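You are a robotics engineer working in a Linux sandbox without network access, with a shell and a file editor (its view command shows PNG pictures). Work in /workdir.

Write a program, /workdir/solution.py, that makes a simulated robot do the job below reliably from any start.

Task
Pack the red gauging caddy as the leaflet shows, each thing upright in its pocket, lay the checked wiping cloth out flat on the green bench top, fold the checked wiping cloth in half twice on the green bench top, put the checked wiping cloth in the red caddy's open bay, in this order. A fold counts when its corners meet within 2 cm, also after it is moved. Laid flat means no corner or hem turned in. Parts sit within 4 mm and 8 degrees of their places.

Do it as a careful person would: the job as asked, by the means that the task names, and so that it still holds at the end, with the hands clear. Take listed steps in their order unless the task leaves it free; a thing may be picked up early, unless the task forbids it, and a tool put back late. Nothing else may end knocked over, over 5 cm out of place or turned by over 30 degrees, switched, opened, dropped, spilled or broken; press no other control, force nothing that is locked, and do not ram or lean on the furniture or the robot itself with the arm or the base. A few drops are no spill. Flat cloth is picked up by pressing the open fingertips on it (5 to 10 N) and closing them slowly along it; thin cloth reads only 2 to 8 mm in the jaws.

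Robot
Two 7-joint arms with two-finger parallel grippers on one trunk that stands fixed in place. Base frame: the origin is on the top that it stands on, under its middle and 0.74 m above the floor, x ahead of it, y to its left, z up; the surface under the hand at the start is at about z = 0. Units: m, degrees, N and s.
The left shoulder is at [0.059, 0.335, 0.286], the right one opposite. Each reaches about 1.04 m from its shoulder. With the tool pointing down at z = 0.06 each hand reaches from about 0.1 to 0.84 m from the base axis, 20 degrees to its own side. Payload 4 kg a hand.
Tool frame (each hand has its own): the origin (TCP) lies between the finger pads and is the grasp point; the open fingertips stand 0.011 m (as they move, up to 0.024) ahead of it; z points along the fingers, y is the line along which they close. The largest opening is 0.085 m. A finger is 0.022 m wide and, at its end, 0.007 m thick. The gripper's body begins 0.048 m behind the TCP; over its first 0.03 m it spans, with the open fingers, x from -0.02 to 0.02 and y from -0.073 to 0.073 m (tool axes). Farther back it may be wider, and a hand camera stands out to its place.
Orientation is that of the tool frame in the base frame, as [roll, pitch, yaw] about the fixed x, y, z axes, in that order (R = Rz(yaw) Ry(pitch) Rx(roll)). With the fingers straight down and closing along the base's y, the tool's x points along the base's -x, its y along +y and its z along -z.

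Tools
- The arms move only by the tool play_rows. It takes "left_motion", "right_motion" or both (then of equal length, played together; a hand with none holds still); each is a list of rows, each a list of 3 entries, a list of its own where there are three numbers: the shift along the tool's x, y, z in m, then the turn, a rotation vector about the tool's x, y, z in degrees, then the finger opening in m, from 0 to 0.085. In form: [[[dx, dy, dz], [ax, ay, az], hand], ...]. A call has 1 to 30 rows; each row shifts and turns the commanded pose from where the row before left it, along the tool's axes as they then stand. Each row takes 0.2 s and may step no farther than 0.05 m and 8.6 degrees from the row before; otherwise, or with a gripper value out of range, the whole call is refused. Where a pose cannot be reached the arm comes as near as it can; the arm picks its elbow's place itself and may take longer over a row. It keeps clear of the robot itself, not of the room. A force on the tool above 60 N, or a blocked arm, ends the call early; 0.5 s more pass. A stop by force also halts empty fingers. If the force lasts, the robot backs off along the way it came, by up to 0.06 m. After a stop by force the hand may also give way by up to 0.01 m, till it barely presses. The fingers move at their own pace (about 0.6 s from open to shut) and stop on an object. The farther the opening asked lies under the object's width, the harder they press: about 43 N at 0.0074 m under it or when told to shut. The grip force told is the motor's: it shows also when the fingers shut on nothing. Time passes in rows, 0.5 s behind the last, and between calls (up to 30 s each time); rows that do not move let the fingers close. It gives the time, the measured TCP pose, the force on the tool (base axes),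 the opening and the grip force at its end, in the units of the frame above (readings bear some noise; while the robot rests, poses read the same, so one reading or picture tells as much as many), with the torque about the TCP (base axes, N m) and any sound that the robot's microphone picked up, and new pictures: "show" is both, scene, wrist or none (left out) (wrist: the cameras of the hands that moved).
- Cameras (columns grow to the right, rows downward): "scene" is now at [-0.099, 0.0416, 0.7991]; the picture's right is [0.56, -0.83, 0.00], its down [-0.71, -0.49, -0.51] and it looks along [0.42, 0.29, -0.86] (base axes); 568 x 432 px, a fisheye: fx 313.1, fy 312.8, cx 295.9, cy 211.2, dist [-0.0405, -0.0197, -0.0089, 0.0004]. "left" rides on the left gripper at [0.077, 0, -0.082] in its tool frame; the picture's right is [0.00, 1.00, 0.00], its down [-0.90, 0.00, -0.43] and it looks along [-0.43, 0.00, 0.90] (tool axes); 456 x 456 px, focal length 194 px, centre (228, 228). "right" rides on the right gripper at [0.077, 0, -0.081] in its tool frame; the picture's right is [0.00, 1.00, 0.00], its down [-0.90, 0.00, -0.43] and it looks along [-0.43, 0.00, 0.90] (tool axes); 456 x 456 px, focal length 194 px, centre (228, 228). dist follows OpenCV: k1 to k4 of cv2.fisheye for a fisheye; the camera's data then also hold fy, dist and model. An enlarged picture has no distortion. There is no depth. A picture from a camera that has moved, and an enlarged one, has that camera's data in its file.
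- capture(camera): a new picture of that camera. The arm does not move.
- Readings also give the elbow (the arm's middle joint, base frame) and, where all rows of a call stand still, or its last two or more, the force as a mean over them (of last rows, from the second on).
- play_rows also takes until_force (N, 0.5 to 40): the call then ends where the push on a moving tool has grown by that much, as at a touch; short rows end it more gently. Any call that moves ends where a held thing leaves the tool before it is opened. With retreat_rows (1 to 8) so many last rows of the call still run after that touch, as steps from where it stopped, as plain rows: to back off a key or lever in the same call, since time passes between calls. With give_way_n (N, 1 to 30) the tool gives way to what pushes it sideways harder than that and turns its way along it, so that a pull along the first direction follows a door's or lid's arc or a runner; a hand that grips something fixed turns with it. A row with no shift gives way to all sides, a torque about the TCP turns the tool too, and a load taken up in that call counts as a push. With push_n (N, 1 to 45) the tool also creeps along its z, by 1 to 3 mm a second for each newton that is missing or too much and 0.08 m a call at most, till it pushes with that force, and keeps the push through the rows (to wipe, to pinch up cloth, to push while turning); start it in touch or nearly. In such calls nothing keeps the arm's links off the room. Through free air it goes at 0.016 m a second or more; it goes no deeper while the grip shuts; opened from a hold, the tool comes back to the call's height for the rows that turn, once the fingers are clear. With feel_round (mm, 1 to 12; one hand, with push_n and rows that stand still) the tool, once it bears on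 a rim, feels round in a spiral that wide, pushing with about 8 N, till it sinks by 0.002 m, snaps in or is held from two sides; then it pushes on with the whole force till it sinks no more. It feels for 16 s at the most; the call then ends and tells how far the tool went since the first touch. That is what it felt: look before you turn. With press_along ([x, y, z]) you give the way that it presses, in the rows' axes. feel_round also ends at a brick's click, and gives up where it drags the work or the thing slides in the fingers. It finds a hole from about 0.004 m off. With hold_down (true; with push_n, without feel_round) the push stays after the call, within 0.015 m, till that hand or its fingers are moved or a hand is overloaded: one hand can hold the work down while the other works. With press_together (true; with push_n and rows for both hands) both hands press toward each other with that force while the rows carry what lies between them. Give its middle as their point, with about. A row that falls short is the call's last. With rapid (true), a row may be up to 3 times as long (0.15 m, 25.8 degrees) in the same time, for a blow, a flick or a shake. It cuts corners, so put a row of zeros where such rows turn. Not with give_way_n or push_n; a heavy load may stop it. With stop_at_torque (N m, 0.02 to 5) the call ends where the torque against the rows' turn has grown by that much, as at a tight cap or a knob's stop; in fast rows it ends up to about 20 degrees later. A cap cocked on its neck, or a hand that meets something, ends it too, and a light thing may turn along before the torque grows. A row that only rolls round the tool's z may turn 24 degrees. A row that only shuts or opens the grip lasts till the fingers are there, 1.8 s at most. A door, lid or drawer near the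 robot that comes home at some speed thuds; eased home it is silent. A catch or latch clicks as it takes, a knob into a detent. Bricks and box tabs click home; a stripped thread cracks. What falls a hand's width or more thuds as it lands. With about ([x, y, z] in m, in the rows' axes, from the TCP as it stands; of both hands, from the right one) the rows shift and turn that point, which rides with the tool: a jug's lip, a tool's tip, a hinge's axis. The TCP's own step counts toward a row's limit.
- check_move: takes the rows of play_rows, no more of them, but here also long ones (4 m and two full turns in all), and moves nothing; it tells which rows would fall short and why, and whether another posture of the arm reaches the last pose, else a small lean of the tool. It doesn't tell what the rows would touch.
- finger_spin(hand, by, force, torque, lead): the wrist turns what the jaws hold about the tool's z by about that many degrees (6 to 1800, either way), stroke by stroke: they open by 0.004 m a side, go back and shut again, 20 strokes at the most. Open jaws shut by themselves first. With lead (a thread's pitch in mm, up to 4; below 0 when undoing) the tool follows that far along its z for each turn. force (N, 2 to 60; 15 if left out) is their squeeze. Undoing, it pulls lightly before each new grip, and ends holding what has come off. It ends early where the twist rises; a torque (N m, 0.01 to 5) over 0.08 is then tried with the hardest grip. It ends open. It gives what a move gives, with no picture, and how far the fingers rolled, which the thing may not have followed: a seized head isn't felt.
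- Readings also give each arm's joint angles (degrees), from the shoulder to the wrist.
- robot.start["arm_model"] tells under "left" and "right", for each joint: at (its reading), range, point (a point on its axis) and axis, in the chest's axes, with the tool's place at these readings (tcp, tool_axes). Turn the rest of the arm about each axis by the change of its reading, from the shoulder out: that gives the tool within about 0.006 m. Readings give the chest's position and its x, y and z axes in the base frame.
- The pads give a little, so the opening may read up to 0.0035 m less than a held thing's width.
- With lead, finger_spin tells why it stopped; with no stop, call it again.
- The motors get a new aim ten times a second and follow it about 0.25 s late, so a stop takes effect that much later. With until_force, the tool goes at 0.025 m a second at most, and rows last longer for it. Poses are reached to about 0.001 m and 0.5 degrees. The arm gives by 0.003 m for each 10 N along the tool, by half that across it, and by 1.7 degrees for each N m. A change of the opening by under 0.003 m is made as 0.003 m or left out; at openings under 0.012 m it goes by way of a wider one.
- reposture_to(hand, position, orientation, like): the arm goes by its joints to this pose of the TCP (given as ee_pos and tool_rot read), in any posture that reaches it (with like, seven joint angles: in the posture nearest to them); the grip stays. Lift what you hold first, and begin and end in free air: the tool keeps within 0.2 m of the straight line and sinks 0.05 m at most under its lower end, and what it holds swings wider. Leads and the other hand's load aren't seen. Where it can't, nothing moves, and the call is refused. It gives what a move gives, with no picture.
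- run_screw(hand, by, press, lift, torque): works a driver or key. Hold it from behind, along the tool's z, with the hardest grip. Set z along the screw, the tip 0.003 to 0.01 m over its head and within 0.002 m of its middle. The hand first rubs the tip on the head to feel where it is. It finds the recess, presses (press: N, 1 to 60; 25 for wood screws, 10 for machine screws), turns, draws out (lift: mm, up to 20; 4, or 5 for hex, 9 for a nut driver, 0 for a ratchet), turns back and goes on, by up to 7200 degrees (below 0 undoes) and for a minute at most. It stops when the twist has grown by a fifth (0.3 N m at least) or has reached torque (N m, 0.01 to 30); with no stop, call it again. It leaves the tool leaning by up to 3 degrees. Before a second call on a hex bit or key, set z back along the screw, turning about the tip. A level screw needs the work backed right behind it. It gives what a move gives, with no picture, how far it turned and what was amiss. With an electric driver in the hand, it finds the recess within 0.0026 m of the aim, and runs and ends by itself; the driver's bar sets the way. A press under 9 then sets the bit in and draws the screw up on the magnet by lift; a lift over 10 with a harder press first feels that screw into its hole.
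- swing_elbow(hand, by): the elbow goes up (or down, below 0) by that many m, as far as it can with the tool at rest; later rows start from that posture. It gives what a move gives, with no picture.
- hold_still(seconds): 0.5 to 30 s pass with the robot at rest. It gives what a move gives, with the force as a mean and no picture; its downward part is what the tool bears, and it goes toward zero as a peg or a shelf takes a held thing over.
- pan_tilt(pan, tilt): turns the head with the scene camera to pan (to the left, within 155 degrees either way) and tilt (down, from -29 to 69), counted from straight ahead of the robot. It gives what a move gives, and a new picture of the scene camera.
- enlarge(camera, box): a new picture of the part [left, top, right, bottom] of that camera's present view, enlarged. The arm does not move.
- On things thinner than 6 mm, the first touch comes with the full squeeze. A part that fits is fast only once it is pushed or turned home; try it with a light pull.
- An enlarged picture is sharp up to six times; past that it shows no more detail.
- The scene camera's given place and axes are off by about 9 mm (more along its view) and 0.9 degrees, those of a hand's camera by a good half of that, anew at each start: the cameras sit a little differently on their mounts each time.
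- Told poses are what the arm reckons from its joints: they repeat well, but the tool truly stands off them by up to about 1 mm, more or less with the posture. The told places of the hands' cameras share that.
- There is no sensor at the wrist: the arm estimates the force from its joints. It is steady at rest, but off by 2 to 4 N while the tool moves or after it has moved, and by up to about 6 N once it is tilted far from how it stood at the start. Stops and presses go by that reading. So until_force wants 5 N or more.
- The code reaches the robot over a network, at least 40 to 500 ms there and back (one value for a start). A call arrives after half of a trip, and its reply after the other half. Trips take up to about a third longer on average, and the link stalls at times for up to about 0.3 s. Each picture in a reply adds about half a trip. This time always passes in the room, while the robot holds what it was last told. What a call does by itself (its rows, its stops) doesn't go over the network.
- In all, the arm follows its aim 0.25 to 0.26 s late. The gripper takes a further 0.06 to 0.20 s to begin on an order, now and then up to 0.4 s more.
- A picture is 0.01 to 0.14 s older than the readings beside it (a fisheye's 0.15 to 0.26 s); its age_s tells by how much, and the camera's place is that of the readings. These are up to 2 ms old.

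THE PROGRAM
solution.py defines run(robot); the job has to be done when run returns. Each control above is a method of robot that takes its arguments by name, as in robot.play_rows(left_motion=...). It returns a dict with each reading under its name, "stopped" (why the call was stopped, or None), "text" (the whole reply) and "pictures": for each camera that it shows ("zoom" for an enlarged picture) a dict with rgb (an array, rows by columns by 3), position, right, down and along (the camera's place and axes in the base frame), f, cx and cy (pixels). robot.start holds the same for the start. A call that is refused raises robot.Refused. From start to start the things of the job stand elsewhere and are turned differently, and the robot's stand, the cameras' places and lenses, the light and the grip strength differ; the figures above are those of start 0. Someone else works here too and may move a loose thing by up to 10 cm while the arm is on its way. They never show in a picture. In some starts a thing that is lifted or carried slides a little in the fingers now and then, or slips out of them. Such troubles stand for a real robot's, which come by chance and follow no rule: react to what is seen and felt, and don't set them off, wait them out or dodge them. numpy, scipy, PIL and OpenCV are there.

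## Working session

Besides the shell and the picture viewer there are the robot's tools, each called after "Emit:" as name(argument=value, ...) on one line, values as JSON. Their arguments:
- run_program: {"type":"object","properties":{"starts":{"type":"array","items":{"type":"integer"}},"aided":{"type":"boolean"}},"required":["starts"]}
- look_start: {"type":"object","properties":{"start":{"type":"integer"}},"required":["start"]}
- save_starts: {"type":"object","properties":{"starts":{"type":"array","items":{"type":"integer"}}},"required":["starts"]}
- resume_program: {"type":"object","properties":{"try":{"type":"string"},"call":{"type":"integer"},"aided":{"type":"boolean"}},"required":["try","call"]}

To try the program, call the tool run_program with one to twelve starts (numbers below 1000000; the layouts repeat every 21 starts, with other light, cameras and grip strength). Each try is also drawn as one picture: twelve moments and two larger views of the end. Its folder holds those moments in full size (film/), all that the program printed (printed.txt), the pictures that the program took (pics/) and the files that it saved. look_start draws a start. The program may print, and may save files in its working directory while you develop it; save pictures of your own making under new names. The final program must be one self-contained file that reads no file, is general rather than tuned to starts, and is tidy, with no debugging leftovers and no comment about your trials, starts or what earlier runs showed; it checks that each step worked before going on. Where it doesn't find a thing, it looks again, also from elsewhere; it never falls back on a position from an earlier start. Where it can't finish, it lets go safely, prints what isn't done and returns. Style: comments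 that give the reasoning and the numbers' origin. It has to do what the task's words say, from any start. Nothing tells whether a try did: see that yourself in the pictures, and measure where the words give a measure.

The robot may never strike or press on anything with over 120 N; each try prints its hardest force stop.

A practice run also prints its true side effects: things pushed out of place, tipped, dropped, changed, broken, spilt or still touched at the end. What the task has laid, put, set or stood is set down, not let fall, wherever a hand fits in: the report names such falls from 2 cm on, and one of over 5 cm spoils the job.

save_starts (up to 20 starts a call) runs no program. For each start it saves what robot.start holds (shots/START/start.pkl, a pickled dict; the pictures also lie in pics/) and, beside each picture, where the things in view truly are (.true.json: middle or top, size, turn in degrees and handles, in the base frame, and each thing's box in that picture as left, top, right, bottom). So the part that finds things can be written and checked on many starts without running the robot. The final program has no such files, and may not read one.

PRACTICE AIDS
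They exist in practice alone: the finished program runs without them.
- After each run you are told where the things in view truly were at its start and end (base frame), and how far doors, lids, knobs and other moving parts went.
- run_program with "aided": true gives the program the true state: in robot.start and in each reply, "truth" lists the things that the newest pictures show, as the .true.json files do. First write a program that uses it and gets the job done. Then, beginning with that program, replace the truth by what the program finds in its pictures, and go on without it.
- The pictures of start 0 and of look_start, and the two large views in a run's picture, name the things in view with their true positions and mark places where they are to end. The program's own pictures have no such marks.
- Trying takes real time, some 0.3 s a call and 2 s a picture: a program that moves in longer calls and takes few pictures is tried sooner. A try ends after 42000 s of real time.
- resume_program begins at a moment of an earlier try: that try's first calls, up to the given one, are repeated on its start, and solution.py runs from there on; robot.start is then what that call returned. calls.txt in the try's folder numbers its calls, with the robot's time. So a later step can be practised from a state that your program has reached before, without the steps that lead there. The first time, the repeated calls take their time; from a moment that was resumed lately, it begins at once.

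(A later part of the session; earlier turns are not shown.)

Emit:
run_program(starts=[57,58,59,60,61,62,63,64,65,66,67,68], aided=true)

```text
start 57: the program ran to its end; ended at 200 s after 88 calls; force stops 0; side effects: tg tape is still touched; picture: runs/026_start57/film.png
truly, at the start (base frame, m): dip bottle middle [0.144, 0.283, 0.048], turned -111.0 degrees; dip bottle middle [0.151, -0.139, 0.048], turned 76.0 degrees; dip tape middle [0.057, 0.176, 0.032], turned -18.0 degrees; water paste tub middle [0.194, 0.19, 0.026], turned 51.0 degrees; fuel paste tub middle [0.253, -0.045, 0.029], turned 27.0 degrees; dip weight middle [0.279, 0.136, 0.044], turned 41.0 degrees; safety torch middle [0.202, 0.045, 0.048], turned 47.0 degrees; cased thermometer middle [0.117, -0.018, 0.072], turned -135.0 degrees; checked wiping cloth middle [0.554, 0.628, 0.004], its own corners [[0.506, 0.661, 0.002], [0.352, 0.539, 0.014], [0.646, 0.632, 0.002], [0.754, 0.705, 0.001]], 70% lying open; green bench top top [0.403, 0.304, 0.0], turned -135.0 degrees; red caddy's open bay top [0.218, 0.425, 0.004], turned -135.0 degrees; leaflet middle [0.514, 0.101, 0.133], turned -138.0 degrees; gauging caddy middle [0.269, 0.375, 0.019], turned -135.0 degrees
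truly, at the end (base frame, m): dip bottle middle [0.366, 0.284, 0.056], turned -35.0 degrees; dip bottle middle [0.41, 0.328, 0.056], turned 157.0 degrees; dip tape middle [0.167, 0.203, 0.084], turned -70.0 degrees; water paste tub middle [0.189, 0.193, 0.026], turned 50.0 degrees; fuel paste tub middle [0.253, -0.045, 0.029], turned 27.0 degrees; dip weight middle [0.279, 0.136, 0.044], turned 41.0 degrees; safety torch middle [0.202, 0.045, 0.048], turned 47.0 degrees; cased thermometer middle [0.117, -0.018, 0.072], turned -135.0 degrees; checked wiping cloth middle [0.554, 0.628, 0.004], its own corners [[0.506, 0.661, 0.002], [0.352, 0.539, 0.014], [0.646, 0.632, 0.002], [0.754, 0.705, 0.001]], 70% lying open; red caddy's open bay top [0.217, 0.425, 0.004], turned -135.0 degrees; gauging caddy middle [0.267, 0.375, 0.019], turned -135.0 degrees; leaflet middle [0.514, 0.101, 0.133], turned -138.0 degrees

start 58: the program ran to its end; ended at 432 s after 256 calls; force stops 0; side effects: none; picture: runs/026_start58/film.png
truly, at the start (base frame, m): dip bottle middle [0.032, 0.205, 0.048], turned -151.0 degrees; dip bottle middle [0.232, -0.05, 0.048], turned 80.0 degrees; dip tape middle [0.14, 0.284, 0.032], turned 1.0 degrees; water paste tub middle [0.085, 0.143, 0.026], turned -55.0 degrees; fuel paste tub middle [0.266, 0.14, 0.029], turned -77.0 degrees; dip weight middle [0.294, 0.071, 0.044], turned -30.0 degrees; safety torch middle [0.217, -0.158, 0.048], turned -101.0 degrees; cased thermometer middle [0.117, -0.018, 0.072], turned -135.0 degrees; checked wiping cloth middle [0.501, 0.638, 0.004], its own corners [[0.462, 0.682, 0.002], [0.283, 0.6, 0.014], [0.59, 0.621, 0.002], [0.714, 0.664, 0.001]], 69% lying open; green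 bench top top [0.403, 0.304, 0.0], turned -135.0 degrees; gauging caddy middle [0.269, 0.375, 0.019], turned -135.0 degrees; leaflet middle [0.572, 0.194, 0.133], turned -123.0 degrees
truly, at the end (base frame, m): dip bottle middle [0.367, 0.28, 0.056], turned 164.0 degrees; dip bottle middle [0.412, 0.324, 0.056], turned 82.0 degrees; dip tape middle [0.14, 0.284, 0.032], turned 1.0 degrees; water paste tub middle [0.085, 0.143, 0.026], turned -55.0 degrees; fuel paste tub middle [0.266, 0.14, 0.029], turned -77.0 degrees; dip weight middle [0.294, 0.071, 0.044], turned -30.0 degrees; safety torch middle [0.217, -0.158, 0.048], turned -101.0 degrees; cased thermometer middle [0.117, -0.018, 0.072], turned -135.0 degrees; checked wiping cloth middle [0.501, 0.638, 0.004], its own corners [[0.462, 0.682, 0.002], [0.283, 0.6, 0.014], [0.59, 0.621, 0.002], [0.714, 0.664, 0.001]], 69% lying open; green bench top top [0.403, 0.304, 0.0], turned -135.0 degrees; red caddy's open bay top [0.22, 0.423, 0.004], turned -136.0 degrees; leaflet middle [0.572, 0.194, 0.133], turned -123.0 degrees; gauging caddy middle [0.27, 0.373, 0.019], turned -136.0 degrees

start 59: the program ran to its end; ended at 960 s after 413 calls; force stops 0; side effects: none; picture: runs/026_start59/film.png
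truly, at the start (base frame, m): dip bottle middle [0.254, 0.161, 0.048], turned -105.0 degrees; dip bottle middle [0.131, 0.076, 0.048], turned 149.0 degrees; dip tape middle [0.229, -0.015, 0.032], turned 49.0 degrees; water paste tub middle [0.11, 0.185, 0.026], turned -101.0 degrees; fuel paste tub middle [0.192, 0.121, 0.029], turned -144.0 degrees; dip weight middle [0.142, 0.275, 0.044], turned -171.0 degrees; safety torch middle [0.13, -0.147, 0.048], turned -151.0 degrees; cased thermometer middle [0.117, -0.018, 0.072], turned -135.0 degrees; checked wiping cloth middle [0.515, 0.634, 0.004], its own corners [[0.467, 0.667, 0.002], [0.315, 0.542, 0.014], [0.606, 0.639, 0.002], [0.714, 0.715, 0.001]], 70% lying open; green bench top top [0.403, 0.304, 0.0], turned -135.0 degrees; red caddy's open bay top [0.218, 0.425, 0.004], turned -135.0 degrees; leaflet middle [0.524, 0.15, 0.133], turned -139.0 degrees; gauging caddy middle [0.269, 0.375, 0.019], turned -135.0 degrees
truly, at the end (base frame, m): dip bottle middle [0.366, 0.282, 0.056], turned -104.0 degrees; dip bottle middle [0.411, 0.327, 0.056], turned 138.0 degrees; dip tape middle [0.309, 0.23, 0.04], turned 45.0 degrees; water paste tub middle [0.36, 0.38, 0.034], turned 24.0 degrees; fuel paste tub middle [0.324, 0.343, 0.037], turned -19.0 degrees; dip weight middle [0.286, 0.316, 0.052], turned -112.0 degrees; safety torch middle [0.13, -0.147, 0.048], turned -151.0 degrees; cased thermometer middle [0.117, -0.018, 0.072], turned -135.0 degrees; checked wiping cloth middle [0.515, 0.634, 0.004], its own corners [[0.467, 0.667, 0.002], [0.315, 0.542, 0.014], [0.606, 0.639, 0.002], [0.714, 0.715, 0.001]], 70% lying open; green bench top top [0.403, 0.304, 0.0], turned -135.0 degrees; red caddy's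 open bay top [0.218, 0.424, 0.004], turned -135.0 degrees; leaflet middle [0.524, 0.15, 0.133], turned -139.0 degrees; gauging caddy middle [0.268, 0.373, 0.019], turned -135.0 degrees

start 60: the program ran to its end; ended at 484 s after 195 calls; force stops 0; side effects: none; picture: runs/026_start60/film.png
truly, at the start (base frame, m): dip bottle middle [0.041, 0.16, 0.048], turned 38.0 degrees; dip bottle middle [0.192, -0.09, 0.048], turned 118.0 degrees; dip tape middle [0.125, 0.218, 0.032], turned 89.0 degrees; water paste tub middle [0.137, 0.08, 0.026], turned 14.0 degrees; fuel paste tub middle [0.235, 0.012, 0.029], turned -79.0 degrees; dip weight middle [0.058, 0.053, 0.044], turned 1.0 degrees; safety torch middle [0.219, 0.145, 0.048], turned 135.0 degrees; cased thermometer middle [0.117, -0.018, 0.072], turned -135.0 degrees; checked wiping cloth middle [0.558, 0.614, 0.004], its own corners [[0.515, 0.654, 0.002], [0.345, 0.554, 0.014], [0.649, 0.605, 0.002], [0.767, 0.662, 0.001]], 70% lying open; green bench top top [0.403, 0.304, 0.0], turned -135.0 degrees; red caddy's open bay top [0.218, 0.425, 0.004], turned -135.0 degrees; leaflet middle [0.472, 0.167, 0.133], turned -133.0 degrees; gauging caddy middle [0.269, 0.375, 0.019], turned -135.0 degrees
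truly, at the end (base frame, m): dip bottle middle [0.365, 0.286, 0.056], turned 129.0 degrees; dip bottle middle [0.41, 0.33, 0.056], turned -167.0 degrees; dip tape middle [0.308, 0.233, 0.04], turned 45.0 degrees; water paste tub middle [0.357, 0.384, 0.034], turned 63.0 degrees; fuel paste tub middle [0.322, 0.347, 0.037], turned 42.0 degrees; dip weight middle [0.284, 0.319, 0.052], turned 122.0 degrees; safety torch middle [0.259, 0.286, 0.056], turned 132.0 degrees; cased thermometer middle [0.314, 0.285, 0.076], turned -137.0 degrees; checked wiping cloth middle [0.558, 0.614, 0.004], its own corners [[0.515, 0.654, 0.002], [0.345, 0.554, 0.014], [0.649, 0.605, 0.002], [0.767, 0.662, 0.001]], 70% lying open; red caddy's open bay top [0.216, 0.426, 0.004], turned -135.0 degrees

start 61: the program ran to its end; ended at 508 s after 197 calls; force stops 0; side effects: none; picture: runs/026_start61/film.png
truly, at the start (base frame, m): dip bottle middle [0.166, 0.055, 0.048], turned 125.0 degrees; dip bottle middle [0.173, -0.113, 0.048], turned 146.0 degrees; dip tape middle [0.14, 0.213, 0.032], turned -45.0 degrees; water paste tub middle [0.203, 0.203, 0.026], turned -59.0 degrees; fuel paste tub middle [0.267, 0.016, 0.029], turned 100.0 degrees; dip weight middle [0.337, 0.11, 0.044], turned 24.0 degrees; safety torch middle [0.075, 0.231, 0.048], turned -97.0 degrees; cased thermometer middle [0.117, -0.018, 0.072], turned -135.0 degrees; checked wiping cloth middle [0.52, 0.634, 0.004], its own corners [[0.469, 0.662, 0.002], [0.33, 0.522, 0.014], [0.611, 0.647, 0.002], [0.711, 0.733, 0.001]], 69% lying open; green bench top top [0.403, 0.304, 0.0], turned -135.0 degrees; red caddy's open bay top [0.218, 0.425, 0.004], turned -135.0 degrees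; leaflet middle [0.555, 0.248, 0.133], turned -133.0 degrees; gauging caddy middle [0.269, 0.375, 0.019], turned -135.0 degrees
truly, at the end (base frame, m): dip bottle middle [0.411, 0.329, 0.056], turned -157.0 degrees; dip bottle middle [0.368, 0.285, 0.056], turned -128.0 degrees; dip tape middle [0.309, 0.231, 0.04], turned 45.0 degrees; water paste tub middle [0.36, 0.382, 0.034], turned -9.0 degrees; fuel paste tub middle [0.323, 0.345, 0.037], turned -136.0 degrees; dip weight middle [0.286, 0.317, 0.052], turned 144.0 degrees; safety torch middle [0.259, 0.284, 0.056], turned -113.0 degrees; cased thermometer middle [0.315, 0.283, 0.076], turned -150.0 degrees; checked wiping cloth middle [0.52, 0.634, 0.004], its own corners [[0.469, 0.662, 0.002], [0.33, 0.522, 0.014], [0.611, 0.647, 0.002], [0.711, 0.733, 0.001]], 69% lying open; red caddy's open bay top [0.218, 0.425, 0.004], turned -135.0 degrees

start 62: the program ran to its end; ended at 676 s after 294 calls; force stops 0; side effects: none; picture: runs/026_start62/film.png
truly, at the start (base frame, m): dip bottle middle [0.288, -0.088, 0.048], turned 45.0 degrees; dip bottle middle [0.241, -0.032, 0.048], turned -39.0 degrees; dip tape middle [0.276, 0.138, 0.032], turned -13.0 degrees; water paste tub middle [0.211, 0.216, 0.026], turned 57.0 degrees; fuel paste tub middle [0.177, 0.049, 0.029], turned -161.0 degrees; dip weight middle [0.126, 0.237, 0.044], turned 69.0 degrees; safety torch middle [0.13, 0.105, 0.048], turned 17.0 degrees; cased thermometer middle [0.117, -0.018, 0.072], turned -135.0 degrees; checked wiping cloth middle [0.528, 0.59, 0.004], its own corners [[0.486, 0.63, 0.002], [0.315, 0.532, 0.014], [0.619, 0.58, 0.002], [0.738, 0.635, 0.001]], 69% lying open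; green bench top top [0.403, 0.304, 0.0], turned -135.0 degrees; red caddy's open bay top [0.218, 0.425, 0.004], turned -135.0 degrees; leaflet middle [0.545, 0.137, 0.133], turned -130.0 degrees; gauging caddy middle [0.269, 0.375, 0.019], turned -135.0 degrees
truly, at the end (base frame, m): dip bottle middle [0.411, 0.326, 0.056], turned 46.0 degrees; dip bottle middle [0.368, 0.282, 0.056], turned -42.0 degrees; dip tape middle [0.309, 0.23, 0.04], turned 46.0 degrees; water paste tub middle [0.361, 0.381, 0.034], turned 103.0 degrees; fuel paste tub middle [0.323, 0.344, 0.037], turned -23.0 degrees; dip weight middle [0.287, 0.316, 0.052], turned 156.0 degrees; safety torch middle [0.26, 0.282, 0.056], turned 6.0 degrees; cased thermometer middle [0.316, 0.281, 0.076], turned -52.0 degrees; checked wiping cloth middle [0.528, 0.59, 0.004], its own corners [[0.486, 0.63, 0.002], [0.315, 0.532, 0.014], [0.619, 0.58, 0.002], [0.738, 0.635, 0.001]], 69% lying open; red caddy's open bay top [0.218, 0.423, 0.004], turned -135.0 degrees

start 63: the program ran to its end; ended at 392 s after 200 calls; force stops 0; side effects: none; picture: runs/026_start63/film.png
truly, at the start (base frame, m): dip bottle middle [0.298, 0.128, 0.048], turned -137.0 degrees; dip bottle middle [0.243, 0.079, 0.048], turned -117.0 degrees; dip tape middle [0.052, 0.214, 0.032], turned -108.0 degrees; water paste tub middle [0.218, -0.088, 0.026], turned 87.0 degrees; fuel paste tub middle [0.141, 0.153, 0.029], turned -145.0 degrees; dip weight middle [0.173, 0.233, 0.044], turned -79.0 degrees; safety torch middle [0.194, 0.035, 0.048], turned 150.0 degrees; cased thermometer middle [0.117, -0.018, 0.072], turned -135.0 degrees; checked wiping cloth middle [0.543, 0.629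, 0.004], its own corners [[0.499, 0.669, 0.002], [0.331, 0.567, 0.014], [0.634, 0.62, 0.002], [0.751, 0.679, 0.001]], 69% lying open; green bench top top [0.403, 0.304, 0.0], turned -135.0 degrees; red caddy's open bay top [0.218, 0.425, 0.004], turned -135.0 degrees; leaflet middle [0.519, 0.106, 0.133], turned -142.0 degrees; gauging caddy middle [0.269, 0.375, 0.019], turned -135.0 degrees
truly, at the end (base frame, m): dip bottle middle [0.368, 0.284, 0.056], turned -89.0 degrees; dip bottle middle [0.412, 0.328, 0.056], turned -56.0 degrees; dip tape middle [0.31, 0.232, 0.04], turned -135.0 degrees; water paste tub middle [0.361, 0.382, 0.034], turned 166.0 degrees; fuel paste tub middle [0.324, 0.346, 0.037], turned -26.0 degrees; dip weight middle [0.287, 0.317, 0.052], turned -19.0 degrees; safety torch middle [0.261, 0.285, 0.056], turned 150.0 degrees; cased thermometer middle [0.316, 0.283, 0.076], turned -150.0 degrees; checked wiping cloth middle [0.543, 0.629, 0.004], its own corners [[0.499, 0.669, 0.002], [0.331, 0.567, 0.014], [0.634, 0.62, 0.002], [0.751, 0.679, 0.001]], 69% lying open; red caddy's open bay top [0.218, 0.425, 0.004], turned -135.0 degrees

start 64: the program ran to its end; ended at 171 s after 80 calls; force stops 0; side effects: none; picture: runs/026_start64/film.png
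truly, at the start (base frame, m): dip bottle middle [0.311, 0.118, 0.048], turned -59.0 degrees; dip bottle middle [0.179, -0.044, 0.048], turned -111.0 degrees; dip tape middle [0.153, 0.183, 0.032], turned 154.0 degrees; water paste tub middle [0.243, 0.081, 0.026], turned 42.0 degrees; fuel paste tub middle [0.04, 0.237, 0.029], turned -153.0 degrees; dip weight middle [0.225, 0.148, 0.044], turned -175.0 degrees; safety torch middle [0.179, 0.099, 0.048], turned 155.0 degrees; cased thermometer middle [0.117, -0.018, 0.072], turned -135.0 degrees; checked wiping cloth middle [0.512, 0.63, 0.004], its own corners [[0.464, 0.663, 0.002], [0.312, 0.537, 0.014], [0.604, 0.635, 0.002], [0.711, 0.711, 0.001]], 69% lying open; green bench top top [0.403, 0.304, 0.0], turned -135.0 degrees; red caddy's open bay top [0.218, 0.425, 0.004], turned -135.0 degrees; leaflet middle [0.533, 0.13, 0.133], turned -134.0 degrees; gauging caddy middle [0.269, 0.375, 0.019], turned -135.0 degrees
truly, at the end (base frame, m): dip bottle middle [0.411, 0.328, 0.056], turned -13.0 degrees; dip bottle middle [0.367, 0.285, 0.056], turned -34.0 degrees; dip tape middle [0.164, 0.173, 0.032], turned -173.0 degrees; water paste tub middle [0.243, 0.081, 0.026], turned 42.0 degrees; fuel paste tub middle [0.04, 0.237, 0.029], turned -153.0 degrees; dip weight middle [0.225, 0.148, 0.044], turned -175.0 degrees; safety torch middle [0.179, 0.099, 0.048], turned 155.0 degrees; cased thermometer middle [0.117, -0.018, 0.072], turned -135.0 degrees; checked wiping cloth middle [0.512, 0.63, 0.004], its own corners [[0.464, 0.663, 0.002], [0.312, 0.537, 0.014], [0.604, 0.635, 0.002], [0.711, 0.711, 0.001]], 69% lying open; green bench top top [0.403, 0.304, 0.0], turned -135.0 degrees; red caddy's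 open bay top [0.217, 0.426, 0.004], turned -135.0 degrees; gauging caddy middle [0.268, 0.375, 0.019], turned -135.0 degrees; leaflet middle [0.533, 0.13, 0.133], turned -134.0 degrees

start 65: the program ran to its end; ended at 360 s after 191 calls; force stops 0; side effects: none; picture: runs/026_start65/film.png
truly, at the start (base frame, m): dip bottle middle [0.305, 0.135, 0.048], turned -130.0 degrees; dip bottle middle [0.101, 0.233, 0.048], turned -79.0 degrees; dip tape middle [0.121, 0.073, 0.032], turned 85.0 degrees; water paste tub middle [0.2, 0.139, 0.026], turned 61.0 degrees; fuel paste tub middle [0.194, 0.004, 0.029], turned -86.0 degrees; dip weight middle [0.23, 0.082, 0.044], turned 33.0 degrees; safety torch middle [0.261, -0.026, 0.048], turned 18.0 degrees; cased thermometer middle [0.117, -0.018, 0.072], turned -135.0 degrees; checked wiping cloth middle [0.519, 0.596, 0.004], its own corners [[0.47, 0.629, 0.002], [0.317, 0.505, 0.014], [0.61, 0.599, 0.002], [0.719, 0.673, 0.001]], 69% lying open; green bench top top [0.403, 0.304, 0.0], turned -135.0 degrees; red caddy's open bay top [0.218, 0.425, 0.004], turned -135.0 degrees; leaflet middle [0.489, 0.114, 0.133], turned -136.0 degrees; gauging caddy middle [0.269, 0.375, 0.019], turned -135.0 degrees
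truly, at the end (base frame, m): dip bottle middle [0.411, 0.327, 0.056], turned -86.0 degrees; dip bottle middle [0.367, 0.283, 0.056], turned -94.0 degrees; dip tape middle [0.308, 0.231, 0.04], turned 45.0 degrees; water paste tub middle [0.36, 0.381, 0.034], turned 127.0 degrees; fuel paste tub middle [0.323, 0.344, 0.037], turned 53.0 degrees; dip weight middle [0.287, 0.316, 0.052], turned 123.0 degrees; safety torch middle [0.26, 0.282, 0.056], turned 41.0 degrees; cased thermometer middle [0.316, 0.281, 0.076], turned -150.0 degrees; checked wiping cloth middle [0.519, 0.596, 0.004], its own corners [[0.47, 0.629, 0.002], [0.317, 0.505, 0.014], [0.61, 0.599, 0.002], [0.719, 0.673, 0.001]], 69% lying open; red caddy's open bay top [0.218, 0.423, 0.004], turned -135.0 degrees

start 66: the program ran to its end; ended at 389 s after 202 calls; force stops 0; side effects: none; picture: runs/026_start66/film.png
truly, at the start (base frame, m): dip bottle middle [0.304, -0.063, 0.048], turned -113.0 degrees; dip bottle middle [0.218, 0.13, 0.048], turned -125.0 degrees; dip tape middle [0.037, 0.139, 0.032], turned -177.0 degrees; water paste tub middle [0.141, 0.252, 0.026], turned 17.0 degrees; fuel paste tub middle [0.138, 0.121, 0.029], turned -154.0 degrees; dip weight middle [0.044, 0.22, 0.044], turned -148.0 degrees; safety torch middle [0.1, 0.076, 0.048], turned -163.0 degrees; cased thermometer middle [0.117, -0.018, 0.072], turned -135.0 degrees; checked wiping cloth middle [0.477, 0.625, 0.004], its own corners [[0.435, 0.665, 0.002], [0.263, 0.569, 0.014], [0.568, 0.613, 0.002], [0.687, 0.668, 0.001]], 69% lying open; green bench top top [0.403, 0.304, 0.0], turned -135.0 degrees; red caddy's open bay top [0.218, 0.425, 0.004], turned -135.0 degrees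; leaflet middle [0.479, 0.175, 0.133], turned -135.0 degrees; gauging caddy middle [0.269, 0.375, 0.019], turned -135.0 degrees
truly, at the end (base frame, m): dip bottle middle [0.365, 0.279, 0.056], turned -97.0 degrees; dip bottle middle [0.411, 0.323, 0.056], turned -143.0 degrees; dip tape middle [0.306, 0.228, 0.04], turned 44.0 degrees; water paste tub middle [0.361, 0.377, 0.034], turned 113.0 degrees; fuel paste tub middle [0.323, 0.341, 0.037], turned -91.0 degrees; dip weight middle [0.286, 0.313, 0.052], turned 17.0 degrees; safety torch middle [0.258, 0.282, 0.056], turned -179.0 degrees; cased thermometer middle [0.313, 0.279, 0.076], turned -149.0 degrees; checked wiping cloth middle [0.477, 0.625, 0.004], its own corners [[0.435, 0.665, 0.002], [0.263, 0.569, 0.014], [0.568, 0.613, 0.002], [0.687, 0.668, 0.001]], 69% lying open; red caddy's open bay top [0.219, 0.422, 0.004], turned -136.0 degrees

start 67: the program ran to its end; ended at 443 s after 237 calls; force stops 0; side effects: none; picture: runs/026_start67/film.png
truly, at the start (base frame, m): dip bottle middle [0.115, 0.092, 0.048], turned 76.0 degrees; dip bottle middle [0.188, 0.162, 0.048], turned 27.0 degrees; dip tape middle [-0.004, 0.152, 0.032], turned -93.0 degrees; water paste tub middle [0.192, -0.087, 0.026], turned 45.0 degrees; fuel paste tub middle [0.182, 0.045, 0.029], turned -81.0 degrees; dip weight middle [0.28, 0.075, 0.044], turned 96.0 degrees; safety torch middle [0.114, 0.245, 0.048], turned 115.0 degrees; cased thermometer middle [0.117, -0.018, 0.072], turned -135.0 degrees; checked wiping cloth middle [0.536, 0.587, 0.004], its own corners [[0.488, 0.621, 0.002], [0.333, 0.5, 0.014], [0.628, 0.589, 0.002], [0.737, 0.661, 0.001]], 70% lying open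; green bench top top [0.403, 0.304, 0.0], turned -135.0 degrees; red caddy's open bay top [0.218, 0.425, 0.004], turned -135.0 degrees; leaflet middle [0.548, 0.133, 0.133], turned -139.0 degrees; gauging caddy middle [0.269, 0.375, 0.019], turned -135.0 degrees
truly, at the end (base frame, m): dip bottle middle [0.411, 0.328, 0.056], turned 154.0 degrees; dip bottle middle [0.367, 0.284, 0.056], turned 104.0 degrees; dip tape middle [0.31, 0.231, 0.04], turned -134.0 degrees; water paste tub middle [0.361, 0.381, 0.034], turned 122.0 degrees; fuel paste tub middle [0.324, 0.345, 0.037], turned 61.0 degrees; dip weight middle [0.287, 0.317, 0.052], turned 166.0 degrees; safety torch middle [0.114, 0.245, 0.048], turned 115.0 degrees; cased thermometer middle [0.117, -0.018, 0.072], turned -135.0 degrees; checked wiping cloth middle [0.536, 0.587, 0.004], its own corners [[0.488, 0.621, 0.002], [0.333, 0.5, 0.014], [0.628, 0.589, 0.002], [0.737, 0.661, 0.001]], 70% lying open; red caddy's open bay top [0.218, 0.425, 0.004], turned -135.0 degrees

start 68: the program ran to its end; ended at 366 s after 186 calls; force stops 0; side effects: none; picture: runs/026_start68/film.png
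truly, at the start (base frame, m): dip bottle middle [0.047, 0.226, 0.048], turned 64.0 degrees; dip bottle middle [0.147, 0.234, 0.048], turned -48.0 degrees; dip tape middle [0.094, 0.08, 0.032], turned 100.0 degrees; water paste tub middle [0.1, 0.177, 0.026], turned -28.0 degrees; fuel paste tub middle [0.273, 0.131, 0.029], turned 75.0 degrees; dip weight middle [0.194, 0.18, 0.044], turned -113.0 degrees; safety torch middle [0.227, 0.012, 0.048], turned -49.0 degrees; cased thermometer middle [0.117, -0.018, 0.072], turned -135.0 degrees; checked wiping cloth middle [0.508, 0.621, 0.004], its own corners [[0.455, 0.645, 0.002], [0.327, 0.494, 0.014], [0.597, 0.643, 0.002], [0.69, 0.735, 0.001]], 69% lying open; green bench top top [0.403, 0.304, 0.0], turned -135.0 degrees; red caddy's open bay top [0.218, 0.425, 0.004], turned -135.0 degrees; leaflet middle [0.581, 0.189, 0.133], turned -135.0 degrees; gauging caddy middle [0.269, 0.375, 0.019], turned -135.0 degrees
truly, at the end (base frame, m): dip bottle middle [0.367, 0.285, 0.056], turned 50.0 degrees; dip bottle middle [0.411, 0.328, 0.056], turned -63.0 degrees; dip tape middle [0.309, 0.232, 0.04], turned 45.0 degrees; water paste tub middle [0.36, 0.382, 0.034], turned -83.0 degrees; fuel paste tub middle [0.324, 0.345, 0.037], turned 179.0 degrees; dip weight middle [0.288, 0.317, 0.052], turned -53.0 degrees; safety torch middle [0.227, 0.012, 0.048], turned -44.0 degrees; cased thermometer middle [0.117, -0.018, 0.072], turned -135.0 degrees; checked wiping cloth middle [0.508, 0.621, 0.004], its own corners [[0.455, 0.645, 0.002], [0.327, 0.494, 0.014], [0.597, 0.643, 0.002], [0.69, 0.735, 0.001]], 69% lying open; green bench top top [0.403, 0.304, 0.0], turned -135.0 degrees; red caddy's open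 bay top [0.218, 0.425, 0.004], turned -135.0 degrees; gauging caddy middle [0.269, 0.375, 0.019], turned -135.0 degrees; leaflet middle [0.581, 0.189, 0.133], turned -135.0 degrees
```

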